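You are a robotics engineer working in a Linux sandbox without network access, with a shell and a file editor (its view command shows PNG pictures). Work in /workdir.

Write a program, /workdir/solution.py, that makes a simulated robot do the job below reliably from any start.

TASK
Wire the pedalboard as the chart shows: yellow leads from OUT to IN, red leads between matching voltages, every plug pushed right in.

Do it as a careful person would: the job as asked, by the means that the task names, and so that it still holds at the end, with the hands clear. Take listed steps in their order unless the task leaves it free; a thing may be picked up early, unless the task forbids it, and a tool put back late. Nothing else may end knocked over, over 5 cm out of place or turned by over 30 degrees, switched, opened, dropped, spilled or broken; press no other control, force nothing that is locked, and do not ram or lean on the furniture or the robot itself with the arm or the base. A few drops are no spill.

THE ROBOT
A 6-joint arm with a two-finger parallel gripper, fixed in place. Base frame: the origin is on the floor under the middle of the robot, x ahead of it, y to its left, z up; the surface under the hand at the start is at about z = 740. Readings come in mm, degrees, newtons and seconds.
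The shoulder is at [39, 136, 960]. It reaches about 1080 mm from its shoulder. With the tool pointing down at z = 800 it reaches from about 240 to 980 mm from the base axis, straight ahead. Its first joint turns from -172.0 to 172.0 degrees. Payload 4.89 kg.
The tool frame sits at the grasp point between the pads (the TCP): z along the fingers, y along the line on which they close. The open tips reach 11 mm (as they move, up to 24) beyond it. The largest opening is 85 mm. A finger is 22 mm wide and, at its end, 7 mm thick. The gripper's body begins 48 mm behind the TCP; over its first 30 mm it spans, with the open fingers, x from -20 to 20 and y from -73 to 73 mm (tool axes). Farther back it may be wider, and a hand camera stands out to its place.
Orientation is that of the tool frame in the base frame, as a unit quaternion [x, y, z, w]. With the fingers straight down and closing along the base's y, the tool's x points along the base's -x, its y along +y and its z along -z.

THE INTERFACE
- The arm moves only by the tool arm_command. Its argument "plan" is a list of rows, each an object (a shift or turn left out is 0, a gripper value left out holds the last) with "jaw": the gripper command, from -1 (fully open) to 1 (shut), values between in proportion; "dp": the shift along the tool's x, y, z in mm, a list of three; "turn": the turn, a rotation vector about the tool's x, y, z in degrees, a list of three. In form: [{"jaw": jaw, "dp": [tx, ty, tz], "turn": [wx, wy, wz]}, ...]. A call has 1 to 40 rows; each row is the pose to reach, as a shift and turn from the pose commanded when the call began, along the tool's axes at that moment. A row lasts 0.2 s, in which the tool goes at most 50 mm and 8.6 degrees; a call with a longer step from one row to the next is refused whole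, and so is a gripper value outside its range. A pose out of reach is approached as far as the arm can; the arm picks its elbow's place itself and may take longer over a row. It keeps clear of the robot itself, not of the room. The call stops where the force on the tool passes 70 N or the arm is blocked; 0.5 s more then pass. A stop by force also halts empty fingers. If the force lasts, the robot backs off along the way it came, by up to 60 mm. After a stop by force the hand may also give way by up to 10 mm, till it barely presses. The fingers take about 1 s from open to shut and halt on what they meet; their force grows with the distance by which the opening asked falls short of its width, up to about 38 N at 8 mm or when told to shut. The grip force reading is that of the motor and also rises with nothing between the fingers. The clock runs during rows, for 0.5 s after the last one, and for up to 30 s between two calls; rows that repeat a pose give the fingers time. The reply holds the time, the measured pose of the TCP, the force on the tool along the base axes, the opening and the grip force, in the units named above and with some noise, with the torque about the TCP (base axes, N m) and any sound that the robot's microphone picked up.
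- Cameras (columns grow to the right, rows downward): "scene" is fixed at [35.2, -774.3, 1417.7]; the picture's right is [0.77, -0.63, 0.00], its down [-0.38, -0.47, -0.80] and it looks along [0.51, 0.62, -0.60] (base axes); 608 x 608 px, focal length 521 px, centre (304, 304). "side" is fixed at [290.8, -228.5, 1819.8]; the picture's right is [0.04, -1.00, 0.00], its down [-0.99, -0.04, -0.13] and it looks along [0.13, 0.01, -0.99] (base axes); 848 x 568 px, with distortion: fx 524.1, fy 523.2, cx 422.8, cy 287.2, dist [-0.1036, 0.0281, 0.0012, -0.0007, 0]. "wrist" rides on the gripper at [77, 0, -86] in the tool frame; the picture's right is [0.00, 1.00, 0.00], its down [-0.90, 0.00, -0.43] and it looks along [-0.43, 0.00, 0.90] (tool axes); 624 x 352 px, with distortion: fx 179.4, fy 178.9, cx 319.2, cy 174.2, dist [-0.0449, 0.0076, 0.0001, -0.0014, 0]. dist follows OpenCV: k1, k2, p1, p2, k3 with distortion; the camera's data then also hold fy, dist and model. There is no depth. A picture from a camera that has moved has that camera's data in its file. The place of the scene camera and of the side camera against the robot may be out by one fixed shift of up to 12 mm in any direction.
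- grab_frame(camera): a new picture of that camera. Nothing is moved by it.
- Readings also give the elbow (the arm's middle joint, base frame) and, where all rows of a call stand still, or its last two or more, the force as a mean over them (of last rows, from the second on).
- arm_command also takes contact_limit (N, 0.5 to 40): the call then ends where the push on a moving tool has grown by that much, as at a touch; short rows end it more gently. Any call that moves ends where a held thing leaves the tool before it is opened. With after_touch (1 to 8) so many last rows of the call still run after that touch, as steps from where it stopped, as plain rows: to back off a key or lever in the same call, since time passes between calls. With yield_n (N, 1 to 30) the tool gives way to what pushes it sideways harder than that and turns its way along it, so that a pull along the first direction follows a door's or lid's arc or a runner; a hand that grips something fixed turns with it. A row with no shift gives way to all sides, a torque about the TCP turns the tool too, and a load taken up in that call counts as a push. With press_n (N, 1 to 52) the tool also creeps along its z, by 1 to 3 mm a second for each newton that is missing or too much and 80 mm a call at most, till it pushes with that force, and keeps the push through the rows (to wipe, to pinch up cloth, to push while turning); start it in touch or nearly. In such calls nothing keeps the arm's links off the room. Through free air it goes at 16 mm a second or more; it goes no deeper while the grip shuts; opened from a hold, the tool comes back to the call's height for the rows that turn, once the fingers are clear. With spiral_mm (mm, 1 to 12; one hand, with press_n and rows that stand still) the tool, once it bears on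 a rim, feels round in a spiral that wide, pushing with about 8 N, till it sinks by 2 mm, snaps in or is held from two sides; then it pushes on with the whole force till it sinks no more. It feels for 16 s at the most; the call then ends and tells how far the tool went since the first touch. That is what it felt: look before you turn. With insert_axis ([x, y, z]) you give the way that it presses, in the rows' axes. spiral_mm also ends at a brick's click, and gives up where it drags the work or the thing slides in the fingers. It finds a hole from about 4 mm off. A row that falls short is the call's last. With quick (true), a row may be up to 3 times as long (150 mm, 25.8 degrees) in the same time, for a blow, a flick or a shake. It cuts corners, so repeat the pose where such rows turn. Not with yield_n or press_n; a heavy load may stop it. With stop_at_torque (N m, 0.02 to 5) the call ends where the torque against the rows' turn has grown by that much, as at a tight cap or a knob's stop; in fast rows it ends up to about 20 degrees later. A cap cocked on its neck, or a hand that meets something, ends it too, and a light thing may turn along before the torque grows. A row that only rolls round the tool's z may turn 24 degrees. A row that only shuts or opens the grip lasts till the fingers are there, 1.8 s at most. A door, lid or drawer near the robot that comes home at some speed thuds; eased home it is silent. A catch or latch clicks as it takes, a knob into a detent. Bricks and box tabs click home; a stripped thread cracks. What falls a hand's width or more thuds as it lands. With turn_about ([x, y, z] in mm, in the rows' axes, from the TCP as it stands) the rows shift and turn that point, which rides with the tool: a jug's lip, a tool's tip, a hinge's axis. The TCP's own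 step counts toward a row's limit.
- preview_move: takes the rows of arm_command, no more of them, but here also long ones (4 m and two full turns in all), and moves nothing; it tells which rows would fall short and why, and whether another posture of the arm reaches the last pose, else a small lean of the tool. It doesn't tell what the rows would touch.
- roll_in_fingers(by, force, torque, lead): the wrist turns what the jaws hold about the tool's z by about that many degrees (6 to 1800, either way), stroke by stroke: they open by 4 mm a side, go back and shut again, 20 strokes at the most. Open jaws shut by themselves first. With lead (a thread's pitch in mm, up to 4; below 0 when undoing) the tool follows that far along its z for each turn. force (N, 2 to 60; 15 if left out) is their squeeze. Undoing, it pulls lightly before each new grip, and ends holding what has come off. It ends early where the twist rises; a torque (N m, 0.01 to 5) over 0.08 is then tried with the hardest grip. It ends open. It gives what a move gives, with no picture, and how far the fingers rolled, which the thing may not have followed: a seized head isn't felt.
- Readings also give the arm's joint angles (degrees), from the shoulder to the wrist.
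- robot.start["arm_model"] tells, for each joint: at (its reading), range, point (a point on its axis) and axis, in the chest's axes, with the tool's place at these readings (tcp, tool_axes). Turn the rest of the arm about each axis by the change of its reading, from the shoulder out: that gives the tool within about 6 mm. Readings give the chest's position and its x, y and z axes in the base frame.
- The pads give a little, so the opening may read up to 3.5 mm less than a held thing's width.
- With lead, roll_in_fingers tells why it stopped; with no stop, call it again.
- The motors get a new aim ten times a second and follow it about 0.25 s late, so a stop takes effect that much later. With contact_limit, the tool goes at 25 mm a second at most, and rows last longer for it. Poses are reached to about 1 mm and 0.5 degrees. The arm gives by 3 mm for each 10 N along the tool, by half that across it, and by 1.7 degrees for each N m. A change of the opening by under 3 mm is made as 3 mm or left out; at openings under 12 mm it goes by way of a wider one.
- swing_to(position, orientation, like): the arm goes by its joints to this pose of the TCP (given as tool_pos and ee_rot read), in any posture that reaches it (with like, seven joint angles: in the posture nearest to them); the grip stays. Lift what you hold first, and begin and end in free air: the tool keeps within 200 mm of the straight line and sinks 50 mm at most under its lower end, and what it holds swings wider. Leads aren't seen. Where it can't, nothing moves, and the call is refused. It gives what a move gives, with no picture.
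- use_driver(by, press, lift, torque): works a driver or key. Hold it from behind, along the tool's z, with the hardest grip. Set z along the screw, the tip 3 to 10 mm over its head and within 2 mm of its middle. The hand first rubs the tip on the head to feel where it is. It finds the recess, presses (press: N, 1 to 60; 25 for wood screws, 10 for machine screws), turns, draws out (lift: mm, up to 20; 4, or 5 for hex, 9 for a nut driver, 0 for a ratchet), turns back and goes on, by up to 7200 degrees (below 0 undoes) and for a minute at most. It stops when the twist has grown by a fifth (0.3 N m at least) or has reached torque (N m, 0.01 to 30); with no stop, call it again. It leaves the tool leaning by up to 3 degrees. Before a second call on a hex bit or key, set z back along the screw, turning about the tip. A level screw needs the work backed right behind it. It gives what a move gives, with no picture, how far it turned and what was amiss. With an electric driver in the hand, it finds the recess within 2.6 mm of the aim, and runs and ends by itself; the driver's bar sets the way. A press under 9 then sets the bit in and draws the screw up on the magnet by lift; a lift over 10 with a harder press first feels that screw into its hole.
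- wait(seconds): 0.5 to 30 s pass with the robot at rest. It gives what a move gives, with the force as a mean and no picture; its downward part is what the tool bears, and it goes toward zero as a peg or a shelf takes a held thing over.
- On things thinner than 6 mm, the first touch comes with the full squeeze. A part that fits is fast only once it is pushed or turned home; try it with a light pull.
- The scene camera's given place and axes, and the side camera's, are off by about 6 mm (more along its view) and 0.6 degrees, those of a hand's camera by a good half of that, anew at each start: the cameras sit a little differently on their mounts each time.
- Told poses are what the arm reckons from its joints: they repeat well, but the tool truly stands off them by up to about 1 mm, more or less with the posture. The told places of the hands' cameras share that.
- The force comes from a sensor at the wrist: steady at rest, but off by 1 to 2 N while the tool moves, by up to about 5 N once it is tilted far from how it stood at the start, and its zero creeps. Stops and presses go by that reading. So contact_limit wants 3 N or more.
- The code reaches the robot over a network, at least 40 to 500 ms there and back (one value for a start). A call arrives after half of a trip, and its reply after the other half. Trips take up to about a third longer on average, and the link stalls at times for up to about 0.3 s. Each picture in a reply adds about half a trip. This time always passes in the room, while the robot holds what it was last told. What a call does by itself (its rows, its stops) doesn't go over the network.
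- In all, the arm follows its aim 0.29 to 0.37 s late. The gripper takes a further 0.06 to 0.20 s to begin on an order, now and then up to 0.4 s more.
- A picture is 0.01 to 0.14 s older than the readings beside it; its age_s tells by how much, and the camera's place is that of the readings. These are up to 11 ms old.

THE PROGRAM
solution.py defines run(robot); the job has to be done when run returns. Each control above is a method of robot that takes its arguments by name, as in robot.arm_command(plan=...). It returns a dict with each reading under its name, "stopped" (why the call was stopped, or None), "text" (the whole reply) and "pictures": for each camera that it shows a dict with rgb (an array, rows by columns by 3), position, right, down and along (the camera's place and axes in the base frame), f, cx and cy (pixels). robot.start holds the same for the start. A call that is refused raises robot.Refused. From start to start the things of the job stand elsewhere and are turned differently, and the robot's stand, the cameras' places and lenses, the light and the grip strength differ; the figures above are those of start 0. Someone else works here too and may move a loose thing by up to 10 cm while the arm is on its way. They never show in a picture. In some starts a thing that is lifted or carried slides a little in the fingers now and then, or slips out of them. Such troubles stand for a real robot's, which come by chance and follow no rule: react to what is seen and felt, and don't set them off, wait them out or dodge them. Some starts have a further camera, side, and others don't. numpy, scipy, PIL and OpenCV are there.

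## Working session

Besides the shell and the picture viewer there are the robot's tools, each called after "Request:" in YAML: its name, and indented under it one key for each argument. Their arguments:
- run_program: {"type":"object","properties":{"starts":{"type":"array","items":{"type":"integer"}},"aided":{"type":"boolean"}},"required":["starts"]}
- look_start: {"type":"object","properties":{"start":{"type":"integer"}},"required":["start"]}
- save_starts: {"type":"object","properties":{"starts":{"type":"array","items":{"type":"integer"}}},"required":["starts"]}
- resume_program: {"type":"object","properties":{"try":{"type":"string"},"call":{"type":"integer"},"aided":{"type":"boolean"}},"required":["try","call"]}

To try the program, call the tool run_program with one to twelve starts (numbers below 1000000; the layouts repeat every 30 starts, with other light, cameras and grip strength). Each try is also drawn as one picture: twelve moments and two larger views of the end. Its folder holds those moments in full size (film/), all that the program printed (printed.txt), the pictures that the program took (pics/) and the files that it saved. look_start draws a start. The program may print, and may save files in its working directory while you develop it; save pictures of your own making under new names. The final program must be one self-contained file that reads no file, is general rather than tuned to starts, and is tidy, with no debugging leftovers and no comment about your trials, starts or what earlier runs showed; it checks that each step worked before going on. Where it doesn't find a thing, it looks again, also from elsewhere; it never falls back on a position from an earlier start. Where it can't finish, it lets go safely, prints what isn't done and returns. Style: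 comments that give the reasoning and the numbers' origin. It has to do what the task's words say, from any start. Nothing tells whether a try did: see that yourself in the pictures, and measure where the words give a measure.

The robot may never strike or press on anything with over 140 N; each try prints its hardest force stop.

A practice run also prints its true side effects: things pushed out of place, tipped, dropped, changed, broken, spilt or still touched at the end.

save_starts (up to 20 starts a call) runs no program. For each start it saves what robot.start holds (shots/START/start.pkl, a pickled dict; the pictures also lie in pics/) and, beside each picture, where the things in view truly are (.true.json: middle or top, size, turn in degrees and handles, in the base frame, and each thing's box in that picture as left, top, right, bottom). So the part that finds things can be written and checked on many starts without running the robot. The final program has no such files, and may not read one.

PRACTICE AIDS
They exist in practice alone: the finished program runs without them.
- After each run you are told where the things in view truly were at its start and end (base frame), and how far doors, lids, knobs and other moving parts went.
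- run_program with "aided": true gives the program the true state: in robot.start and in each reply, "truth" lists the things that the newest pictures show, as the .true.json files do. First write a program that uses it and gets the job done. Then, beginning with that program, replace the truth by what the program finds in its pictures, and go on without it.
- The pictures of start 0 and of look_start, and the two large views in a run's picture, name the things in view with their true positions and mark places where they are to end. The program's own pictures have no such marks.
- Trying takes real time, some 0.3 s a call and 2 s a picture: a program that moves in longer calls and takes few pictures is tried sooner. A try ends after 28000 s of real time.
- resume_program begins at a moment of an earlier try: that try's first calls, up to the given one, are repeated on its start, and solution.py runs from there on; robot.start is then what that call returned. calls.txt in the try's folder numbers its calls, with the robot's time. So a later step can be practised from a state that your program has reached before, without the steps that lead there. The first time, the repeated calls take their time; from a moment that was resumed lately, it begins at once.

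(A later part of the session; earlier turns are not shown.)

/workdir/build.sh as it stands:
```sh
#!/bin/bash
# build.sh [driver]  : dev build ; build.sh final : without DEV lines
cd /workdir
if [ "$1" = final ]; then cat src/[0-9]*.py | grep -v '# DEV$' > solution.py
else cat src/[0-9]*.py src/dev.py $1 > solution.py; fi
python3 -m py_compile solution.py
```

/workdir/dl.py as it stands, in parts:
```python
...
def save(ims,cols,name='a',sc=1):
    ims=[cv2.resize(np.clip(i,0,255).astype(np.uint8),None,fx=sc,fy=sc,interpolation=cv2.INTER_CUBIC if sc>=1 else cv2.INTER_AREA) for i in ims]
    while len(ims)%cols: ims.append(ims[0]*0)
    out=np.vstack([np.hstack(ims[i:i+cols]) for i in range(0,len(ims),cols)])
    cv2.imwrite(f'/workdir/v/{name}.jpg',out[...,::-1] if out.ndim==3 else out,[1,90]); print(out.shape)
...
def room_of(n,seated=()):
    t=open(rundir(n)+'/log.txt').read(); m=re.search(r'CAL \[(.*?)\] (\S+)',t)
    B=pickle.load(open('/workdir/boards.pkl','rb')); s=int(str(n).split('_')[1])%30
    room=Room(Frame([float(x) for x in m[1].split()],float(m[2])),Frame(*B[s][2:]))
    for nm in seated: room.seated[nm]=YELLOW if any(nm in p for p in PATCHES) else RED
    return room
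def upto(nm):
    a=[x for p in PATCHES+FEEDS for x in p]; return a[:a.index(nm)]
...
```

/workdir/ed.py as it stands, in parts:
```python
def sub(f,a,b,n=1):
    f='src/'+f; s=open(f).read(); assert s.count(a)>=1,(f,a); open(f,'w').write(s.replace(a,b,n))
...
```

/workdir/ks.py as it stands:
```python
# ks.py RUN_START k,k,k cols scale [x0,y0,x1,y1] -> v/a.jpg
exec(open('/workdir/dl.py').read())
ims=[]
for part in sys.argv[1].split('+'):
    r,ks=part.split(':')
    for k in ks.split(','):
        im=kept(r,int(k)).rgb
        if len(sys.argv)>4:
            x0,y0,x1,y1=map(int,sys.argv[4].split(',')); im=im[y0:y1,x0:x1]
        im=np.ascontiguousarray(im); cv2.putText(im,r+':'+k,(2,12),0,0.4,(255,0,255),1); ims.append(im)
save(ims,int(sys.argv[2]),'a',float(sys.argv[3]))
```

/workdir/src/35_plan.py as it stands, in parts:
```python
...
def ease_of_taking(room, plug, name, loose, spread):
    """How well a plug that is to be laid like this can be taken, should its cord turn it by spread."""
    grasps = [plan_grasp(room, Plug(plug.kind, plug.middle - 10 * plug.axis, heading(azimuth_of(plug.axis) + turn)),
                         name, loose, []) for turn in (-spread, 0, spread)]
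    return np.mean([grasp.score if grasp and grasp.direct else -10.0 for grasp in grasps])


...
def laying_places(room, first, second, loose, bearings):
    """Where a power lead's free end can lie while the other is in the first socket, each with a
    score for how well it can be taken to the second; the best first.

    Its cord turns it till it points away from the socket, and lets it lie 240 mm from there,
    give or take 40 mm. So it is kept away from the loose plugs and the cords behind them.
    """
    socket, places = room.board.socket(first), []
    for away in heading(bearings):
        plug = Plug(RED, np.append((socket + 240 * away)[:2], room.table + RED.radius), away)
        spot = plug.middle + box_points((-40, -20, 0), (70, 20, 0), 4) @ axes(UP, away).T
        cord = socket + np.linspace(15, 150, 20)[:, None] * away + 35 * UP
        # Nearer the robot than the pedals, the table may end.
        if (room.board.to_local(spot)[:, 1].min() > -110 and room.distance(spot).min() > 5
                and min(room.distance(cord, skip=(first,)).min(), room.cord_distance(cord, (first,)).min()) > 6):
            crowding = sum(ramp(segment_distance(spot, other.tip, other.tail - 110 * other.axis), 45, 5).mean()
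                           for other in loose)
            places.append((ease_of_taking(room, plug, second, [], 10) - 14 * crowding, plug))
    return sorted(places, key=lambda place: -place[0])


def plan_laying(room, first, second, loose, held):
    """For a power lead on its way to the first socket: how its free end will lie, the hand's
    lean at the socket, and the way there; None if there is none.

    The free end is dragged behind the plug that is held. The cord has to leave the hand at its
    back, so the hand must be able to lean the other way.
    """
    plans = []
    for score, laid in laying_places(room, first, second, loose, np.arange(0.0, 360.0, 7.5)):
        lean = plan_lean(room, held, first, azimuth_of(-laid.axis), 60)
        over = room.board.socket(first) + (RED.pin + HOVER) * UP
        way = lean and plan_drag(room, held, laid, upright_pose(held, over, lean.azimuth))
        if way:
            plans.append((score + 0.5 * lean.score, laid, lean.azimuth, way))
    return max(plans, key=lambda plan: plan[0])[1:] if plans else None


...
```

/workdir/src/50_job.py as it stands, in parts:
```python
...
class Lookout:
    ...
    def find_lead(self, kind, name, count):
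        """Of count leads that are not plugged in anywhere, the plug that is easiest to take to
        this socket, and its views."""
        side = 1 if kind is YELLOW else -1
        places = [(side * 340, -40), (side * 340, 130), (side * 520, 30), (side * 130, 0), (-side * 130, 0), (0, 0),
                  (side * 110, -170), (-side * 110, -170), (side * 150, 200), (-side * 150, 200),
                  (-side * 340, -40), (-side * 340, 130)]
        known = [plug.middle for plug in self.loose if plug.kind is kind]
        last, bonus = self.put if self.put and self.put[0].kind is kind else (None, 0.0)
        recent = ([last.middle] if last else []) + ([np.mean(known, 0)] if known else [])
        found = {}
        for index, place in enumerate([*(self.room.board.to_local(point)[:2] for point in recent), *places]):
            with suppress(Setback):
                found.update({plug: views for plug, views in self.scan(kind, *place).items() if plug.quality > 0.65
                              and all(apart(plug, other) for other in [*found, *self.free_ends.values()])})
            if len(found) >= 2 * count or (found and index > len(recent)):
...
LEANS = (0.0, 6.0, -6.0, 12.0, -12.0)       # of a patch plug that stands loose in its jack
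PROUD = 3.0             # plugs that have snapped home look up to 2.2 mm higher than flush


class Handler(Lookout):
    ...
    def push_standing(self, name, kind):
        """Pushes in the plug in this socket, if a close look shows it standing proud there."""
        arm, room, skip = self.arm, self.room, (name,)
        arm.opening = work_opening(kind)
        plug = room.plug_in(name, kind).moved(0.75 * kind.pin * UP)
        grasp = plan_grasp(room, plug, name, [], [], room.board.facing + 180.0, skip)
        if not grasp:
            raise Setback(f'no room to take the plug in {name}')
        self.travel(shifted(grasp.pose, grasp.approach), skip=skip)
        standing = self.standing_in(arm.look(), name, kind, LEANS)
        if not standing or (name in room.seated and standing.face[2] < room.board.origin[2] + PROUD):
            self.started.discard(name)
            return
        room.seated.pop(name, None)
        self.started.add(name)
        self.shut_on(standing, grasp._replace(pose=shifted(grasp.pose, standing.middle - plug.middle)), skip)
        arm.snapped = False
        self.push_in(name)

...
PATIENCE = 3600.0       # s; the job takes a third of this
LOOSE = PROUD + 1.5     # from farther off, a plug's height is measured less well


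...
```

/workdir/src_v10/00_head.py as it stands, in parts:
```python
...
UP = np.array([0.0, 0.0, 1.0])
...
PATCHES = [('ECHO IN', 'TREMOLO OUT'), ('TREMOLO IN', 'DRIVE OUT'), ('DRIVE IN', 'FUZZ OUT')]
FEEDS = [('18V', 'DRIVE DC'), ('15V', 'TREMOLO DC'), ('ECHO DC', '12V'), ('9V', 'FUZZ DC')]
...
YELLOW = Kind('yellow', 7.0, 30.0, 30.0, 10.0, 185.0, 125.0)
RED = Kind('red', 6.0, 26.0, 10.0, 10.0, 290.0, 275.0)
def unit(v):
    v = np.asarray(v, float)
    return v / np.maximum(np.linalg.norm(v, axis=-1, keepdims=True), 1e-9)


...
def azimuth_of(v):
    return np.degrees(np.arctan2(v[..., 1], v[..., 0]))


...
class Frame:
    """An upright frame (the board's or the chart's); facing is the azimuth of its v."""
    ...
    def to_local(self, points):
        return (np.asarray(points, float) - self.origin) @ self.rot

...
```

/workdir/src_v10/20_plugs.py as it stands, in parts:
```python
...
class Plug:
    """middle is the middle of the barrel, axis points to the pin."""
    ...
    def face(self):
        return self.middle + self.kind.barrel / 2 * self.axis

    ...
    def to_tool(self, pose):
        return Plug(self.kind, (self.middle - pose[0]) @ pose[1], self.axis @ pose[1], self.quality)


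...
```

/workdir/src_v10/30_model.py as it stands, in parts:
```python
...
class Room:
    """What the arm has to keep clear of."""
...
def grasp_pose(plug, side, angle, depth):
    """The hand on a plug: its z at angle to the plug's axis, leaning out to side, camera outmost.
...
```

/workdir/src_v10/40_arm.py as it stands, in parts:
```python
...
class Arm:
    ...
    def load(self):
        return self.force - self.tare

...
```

```bash
cd /workdir && grep -v "^   t\|^PUSH\|^HOLD\|^PROBE\|^STANDING\|^PARTNER\|^TIP" runs/038_start1231/log.txt | awk '/^SETBACK/{n++} n<=5' | tr -s ' ' | awk '/^ k/{printf "%s", $1; next} {print " " $0}' | cut -c1-170 | sed -n 14,75p
```

```text
k024 SCAN yellow 340 130 ['(366 46 -58.5 az58 el0 q1.03)', '(345 10 -58.5 az59 el0 q1.03)']
k025 FIT 2 (366 46 -59.2 az58 el1 q1.01)
k026 FIT 3 (366 46 -59.2 az59 el1 q1.01)
 GRASP 11.6 [70. 54. 0.] 36.0 True 
k027k028k029k030k031k032k033k034 MISS [-2.5 -1.1 0. ]
k035k036k037k038k039 PRESS 7.2 0.0
 FELT 3.4
k040k041 GRASP 21.6 [191. -36. 0.] 36.0 True 
k042k043 SCAN yellow 340 -40 []
k044 SCAN yellow 340 130 []
k045 SCAN yellow 520 30 []
k046k047 BOARD yellow 130 0 []
k048k049 BOARD yellow -130 0 []
k050k051 BOARD yellow 0 0 []
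k052 SCAN yellow 110 -170 ['(276 -221 -58.5 az259 el0 q0.54)']
k053 SCAN yellow -110 -170 []
k054 SCAN yellow 150 200 []
k055 SCAN yellow -150 200 []
k056 SCAN yellow -340 -40 []
k057 SCAN yellow -340 130 []
 SETBACK ('DRIVE IN', 'FUZZ OUT') no free yellow lead was found
k058k059k060 BOARD AT [ 0.3 -0.3 0. ] 0.14 20 [ 3.7 -5.1 0. ]
k061 SCAN yellow 340 -40 []
k062 SCAN yellow 340 130 []
k063 SCAN yellow 520 30 []
k064k065 BOARD yellow 130 0 []
k066k067 BOARD yellow -130 0 []
k068k069 BOARD yellow 0 0 []
k070 SCAN yellow 110 -170 ['(278 -222 -58.5 az259 el0 q0.50)']
k071 SCAN yellow -110 -170 []
k072 SCAN yellow 150 200 []
k073 SCAN yellow -150 200 []
k074 SCAN yellow -340 -40 []
k075 SCAN yellow -340 130 []
 SETBACK ('DRIVE IN', 'FUZZ OUT') no free yellow lead was found
k076k077k078 BOARD AT [-0.1 -0.3 0. ] 0.04 19 [ 4.1 -5. 0. ]
k079 SCAN yellow 340 -40 []
k080 SCAN yellow 340 130 []
k081 SCAN yellow 520 30 []
k082k083 BOARD yellow 130 0 []
k084k085 BOARD yellow -130 0 []
k086k087 BOARD yellow 0 0 []
k088 SCAN yellow 110 -170 ['(276 -221 -58.5 az259 el0 q0.55)']
k089 SCAN yellow -110 -170 []
k090 SCAN yellow 150 200 []
k091 SCAN yellow -150 200 []
k092 SCAN yellow -340 -40 []
k093 SCAN yellow -340 130 []
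 SETBACK ('DRIVE IN', 'FUZZ OUT') no free yellow lead was found
k094k095k096 BOARD AT [ 0.2 -0.3 0. ] 0.06 20 [ 3.8 -5.1 0. ]
k097 SCAN yellow 340 -40 []
k098 SCAN yellow 340 130 []
k099 SCAN yellow 520 30 []
k100k101 BOARD yellow 130 0 []
k102k103 BOARD yellow -130 0 []
k104k105 BOARD yellow 0 0 []
k106 SCAN yellow 110 -170 ['(276 -221 -58.5 az259 el0 q0.52)']
k107 SCAN yellow -110 -170 []
k108 SCAN yellow 150 200 []
k109 SCAN yellow -150 200 []
k110 SCAN yellow -340 -40 []
k111 SCAN yellow -340 130 []
```

```bash
cd /workdir && grep -n "^SCAN yellow\|^SETBACK\|^PUT" runs/038_start1231/log.txt | grep -v "\[\]" | cut -c1-260 | sed -n '1,5p;14,20p'; python3 ks.py 38_1231:43,52,5,23 2 1.2
```

```text
12:SCAN yellow 340 -40 ['(331 -89 -58.5 az88 el0 q1.03)', '(275 -221 -58.5 az68 el0 q1.01)', '(366 45 -58.5 az58 el0 q1.01)', '(333 -47 -58.5 az88 el0 q1.01)', '(344 10 -58.5 az58 el0 q0.95)']
15:SCAN yellow 340 130 ['(333 -46 -58.5 az89 el0 q1.04)', '(344 10 -58.5 az58 el0 q1.03)', '(366 46 -58.5 az59 el0 q1.01)']
130:SCAN yellow 328 -55 ['(344 10 -58.5 az58 el0 q0.99)']
133:SCAN yellow 340 -40 ['(344 10 -58.5 az58 el0 q0.98)']
136:SCAN yellow 340 130 ['(366 46 -58.5 az58 el0 q1.03)', '(345 10 -58.5 az59 el0 q1.03)']
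481:SCAN yellow 110 -170 ['(258 -261 -58.5 az67 el0 q0.88)']
(844, 1498, 3)
```

View /workdir/v/a.jpg

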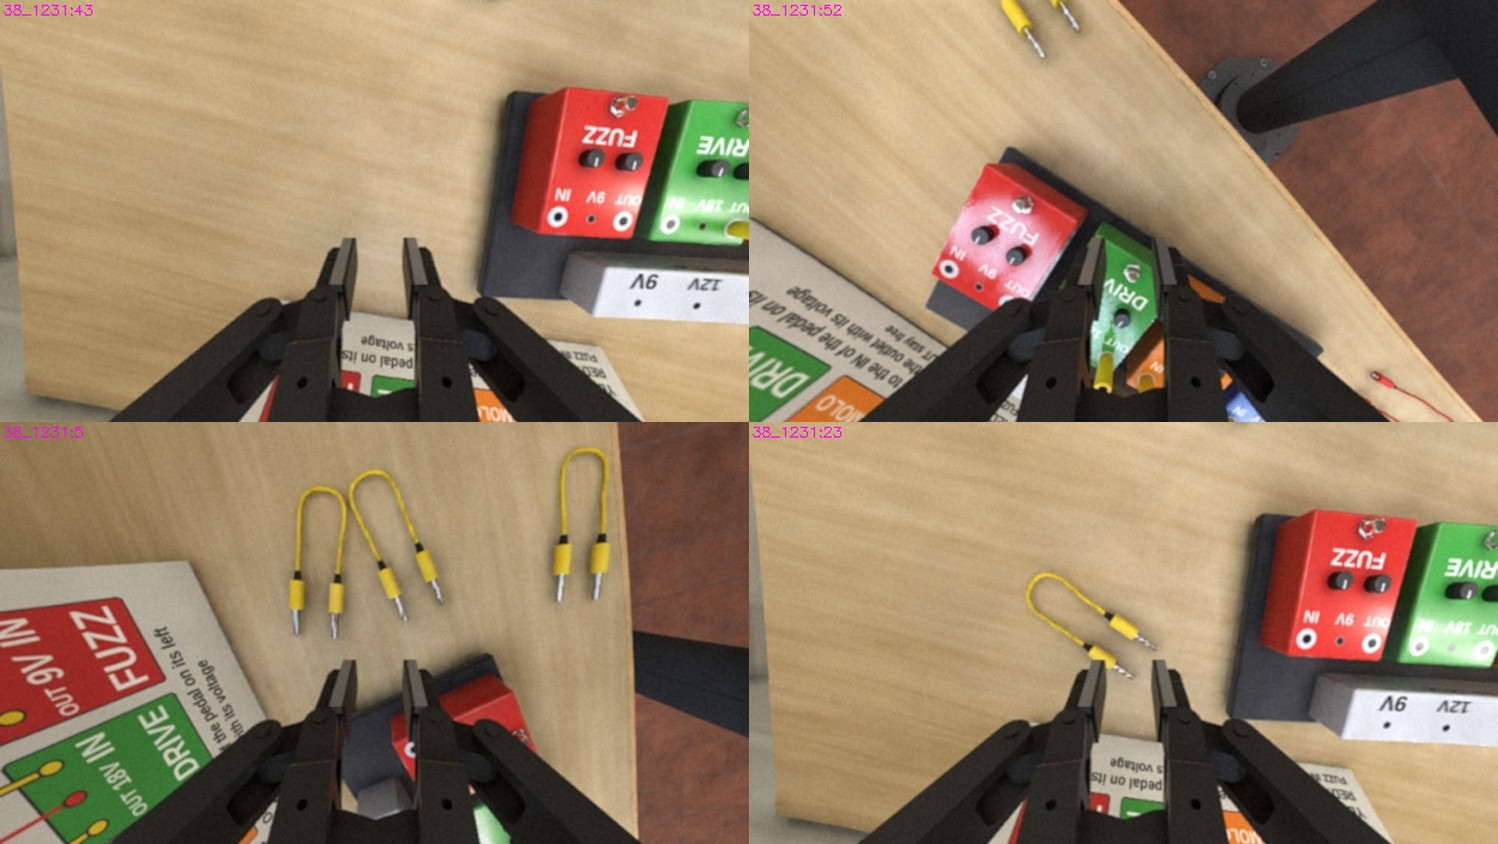

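```bash
cd /workdir && ls shots | tr '\n' ' '; ls shots/1 shots/1/pics; cat > t51.py <<'E'
exec(open('dl.py').read())
import json
Bd=pickle.load(open('boards.pkl','rb'))
im=np.full((700,1500,3),255,np.uint8); P=lambda u,v:(int(750+u),int(380-v))
cv2.rectangle(im,P(-214,104),P(214,-110),(0,0,0),1)
for s in range(30):
    o,f,co,cf=Bd[s]; b=Frame(o,f); seen=[]
    for fn in glob.glob('shots/%d/pics/*.true.json'%s):
        T=json.load(open(fn)); T=T if isinstance(T,list) else T.get('things',T)
        for t in T:
            if t['name'].endswith('plug'):
                c=b.to_local(t.get('centre',t.get('middle')))
                if any(np.linalg.norm(c-x)<3 for x in seen): continue
                seen.append(c); cv2.putText(im,str(s),P(c[0]-5,c[1]-4),0,0.35,(255,0,0) if 'red' in t['name'] else (160,130,0),1)
for u in range(-700,701,100): cv2.putText(im,str(u),P(u-10,-305),0,0.4,(0,0,0),1)
for v in range(-300,351,100): cv2.putText(im,str(v),P(-745,v),0,0.4,(0,0,0),1)
save([im],1)
E
python3 t51.py
```

```text
0 1 10 11 12 13 14 15 16 17 18 19 2 20 21 22 23 24 25 26 27 28 29 3 4 5 6 7 8 9 shots/1:
pics
start.pkl

shots/1/pics:
000_scene.json
000_scene.png
000_scene.true.json
000_side.json
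000_side.png
000_side.true.json
000_wrist.json
000_wrist.png
000_wrist.true.json
(700, 1500, 3)
```

View /workdir/v/a.jpg

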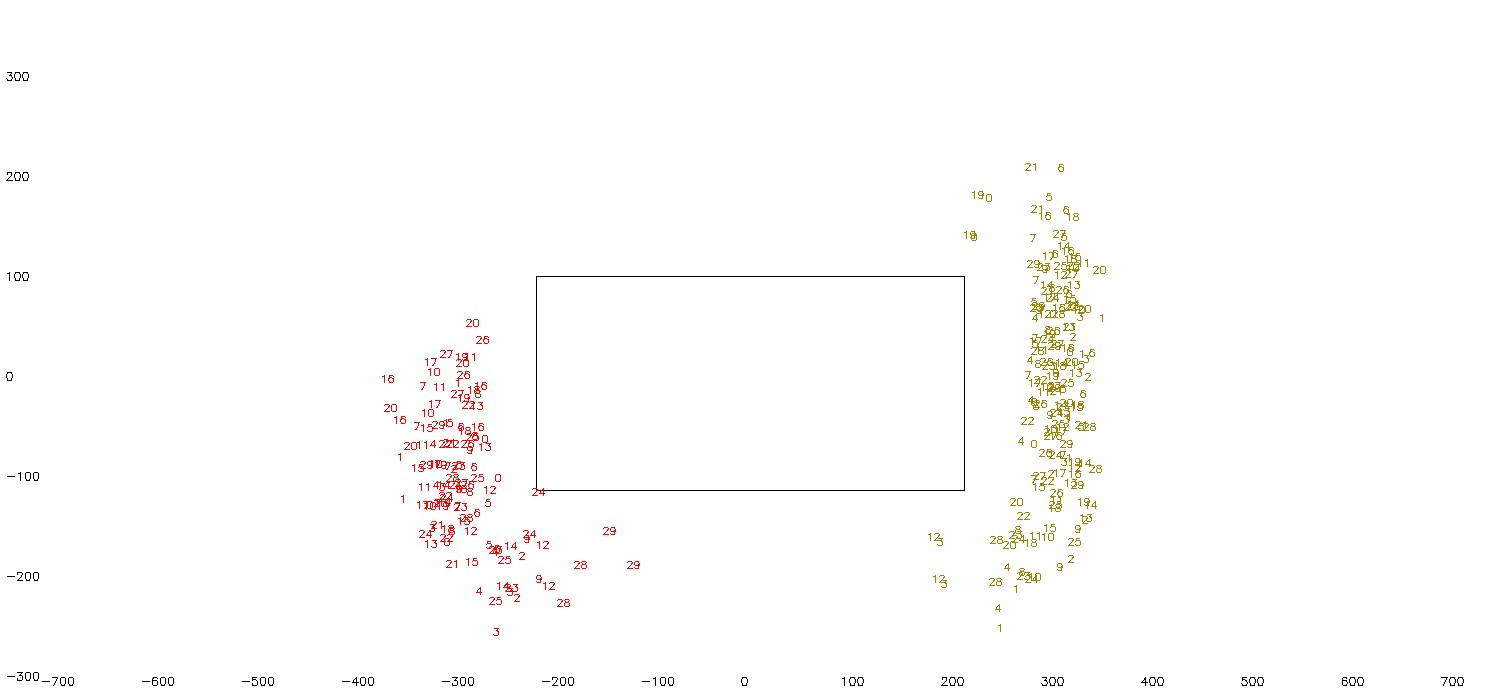

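```bash
cd /workdir && cat > e1.py <<'E'
from ed import *
sub(J,"""        places = [(side * 340, -40), (side * 340, 130), (side * 520, 30), (side * 130, 0), (-side * 130, 0), (0, 0),
                  (side * 110, -170), (-side * 110, -170), (side * 150, 200), (-side * 150, 200),
                  (-side * 340, -40), (-side * 340, 130)]
""","""        # First on the side of the board where this colour is kept, then on it, and all round it.
        places = [(side * u, v) for u, v in (
            (340, -40), (340, 130), (290, -200), (300, 260), (500, 60), (470, -130), (130, 0), (-130, 0), (0, 0),
            (110, -190), (-110, -190), (130, 200), (-130, 200), (-340, -40), (-340, 130), (-290, -200))]
""")
sub(J,"""LOOSE = PROUD + 1.5     # from farther off, a plug's height is measured less well
""","")
sub(J,"""PROUD = 3.0             # plugs that have snapped home look up to 2.2 mm higher than flush
""","""PROUD = 3.0             # plugs that have snapped home look up to 2.2 mm higher than flush
LOOSE = PROUD + 1.5     # from farther off, a plug's height is measured less well
""")
sub(J,"standing.face[2] < room.board.origin[2] + PROUD):","standing.face[2] < room.board.origin[2] + LOOSE):")
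sub(L,"""    Its cord turns it till it points away from the socket, and lets it lie 240 mm from there,
    give or take 40 mm. So it is kept away from the loose plugs and the cords behind them.
""","""    Its cord turns it till it points away from the socket and up to 5 degrees farther to the front,
    and lets it lie 240 mm from there, give or take 40 mm. So it is kept away from the loose plugs
    and the cords behind them.
""")
sub(L,"""            places.append((ease_of_taking(room, plug, second, [], 10) - 14 * crowding, plug))
""","""            turned = replace(plug, axis=unit(away - 0.09 * room.board.v))
            places.append((ease_of_taking(room, turned, second, [], 10) - 14 * crowding, plug))
""")
sub(L,"""    back, so the hand must be able to lean the other way.
""","""    back, so the hand must be able to lean the other way. The left is the better side: fetched from
    the right, a lead lays its slack on the pedal, where the plug may come down on it.
""")
sub(L,"plans.append((score + 0.5 * lean.score, laid, lean.azimuth, way))","plans.append((score + 0.5 * lean.score - 8 * (laid.axis @ room.board.u > 0), laid, lean.azimuth, way))")
E
python3 e1.py; grep -n "class Plug" -A8 src/20_plugs.py; cat > t52.py <<'E'
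exec(open('dl.py').read())
new=plan_laying
G=dict(globals()); exec(open('src_v10/35_plan.py').read(),G); old=G['plan_laying']
Bd=pickle.load(open('boards.pkl','rb'))
def nominal(kind,angle):
    p=Plug(kind,np.array([600.,0,750]),np.array([1.,0,0])); return p.to_tool(grasp_pose(p,UP,angle,kind.radius-.7))
held=nominal(RED,36.)
for s in range(int(sys.argv[1]),30,2):
    o,f,co,cf=Bd[s]; out=[]
    for a,b in FEEDS:
        room=Room(Frame(o,f),Frame(co,cf))
        for nm in upto(a): room.seated[nm]=YELLOW if any(nm in p for p in PATCHES) else RED
        out.append('>'.join('%d'%((azimuth_of(fn(room,a,b,[],held)[0].axis)-f)%360) for fn in (old,new)))
    print(s,*out,flush=True)
E
(python3 t52.py 0 > o0.txt & python3 t52.py 1 > o1.txt; wait); sort -n o0.txt o1.txt | tr '\n' '|'
```

```text
5:class Plug:
6-    """middle is the middle of the barrel, axis points to the pin."""
7-    kind: Kind
8-    middle: np.ndarray
9-    axis: np.ndarray
10-    quality: float = 1.0
11-
12-    @property
13-    def face(self):
0 98>98 76>76 68>68 61>61|1 95>102 72>72 65>65 57>57|2 88>96 73>73 66>66 58>58|3 97>97 75>75 67>67 255>59|4 96>96 73>73 66>66 58>58|5 31>31 23>23 106>106 256>38|6 100>100 25>25 62>70 302>62|7 96>96 73>73 66>66 58>58|8 99>99 24>24 69>69 256>61|9 90>97 75>75 67>67 59>59|10 91>91 76>76 61>61 61>61|11 91>99 76>76 69>69 61>61|12 97>97 75>75 67>67 255>67|13 94>94 71>71 64>64 56>56|14 96>96 74>74 66>66 246>59|15 96>96 73>73 66>66 58>58|16 93>100 25>25 70>70 303>63|17 91>91 76>76 61>69 61>61|18 95>102 72>72 65>65 297>57|19 94>101 19>26 71>71 244>26|20 95>95 72>72 65>65 57>57|21 31>23 23>31 106>106 308>308|22 95>102 20>72 65>65 57>57|23 26>26 41>41 79>79 244>64|24 93>100 70>70 63>70 63>63|25 97>105 22>22 75>75 255>59|26 97>97 74>74 67>67 59>59|27 91>99 76>76 69>69 61>61|28 98>98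 31>31 68>68 256>61|29 98>98 31>31 76>76 256>46|
```

```bash
cd /workdir && cp -r src src_v11 && ./build.sh d_none.py
```

```text
(no output)
```

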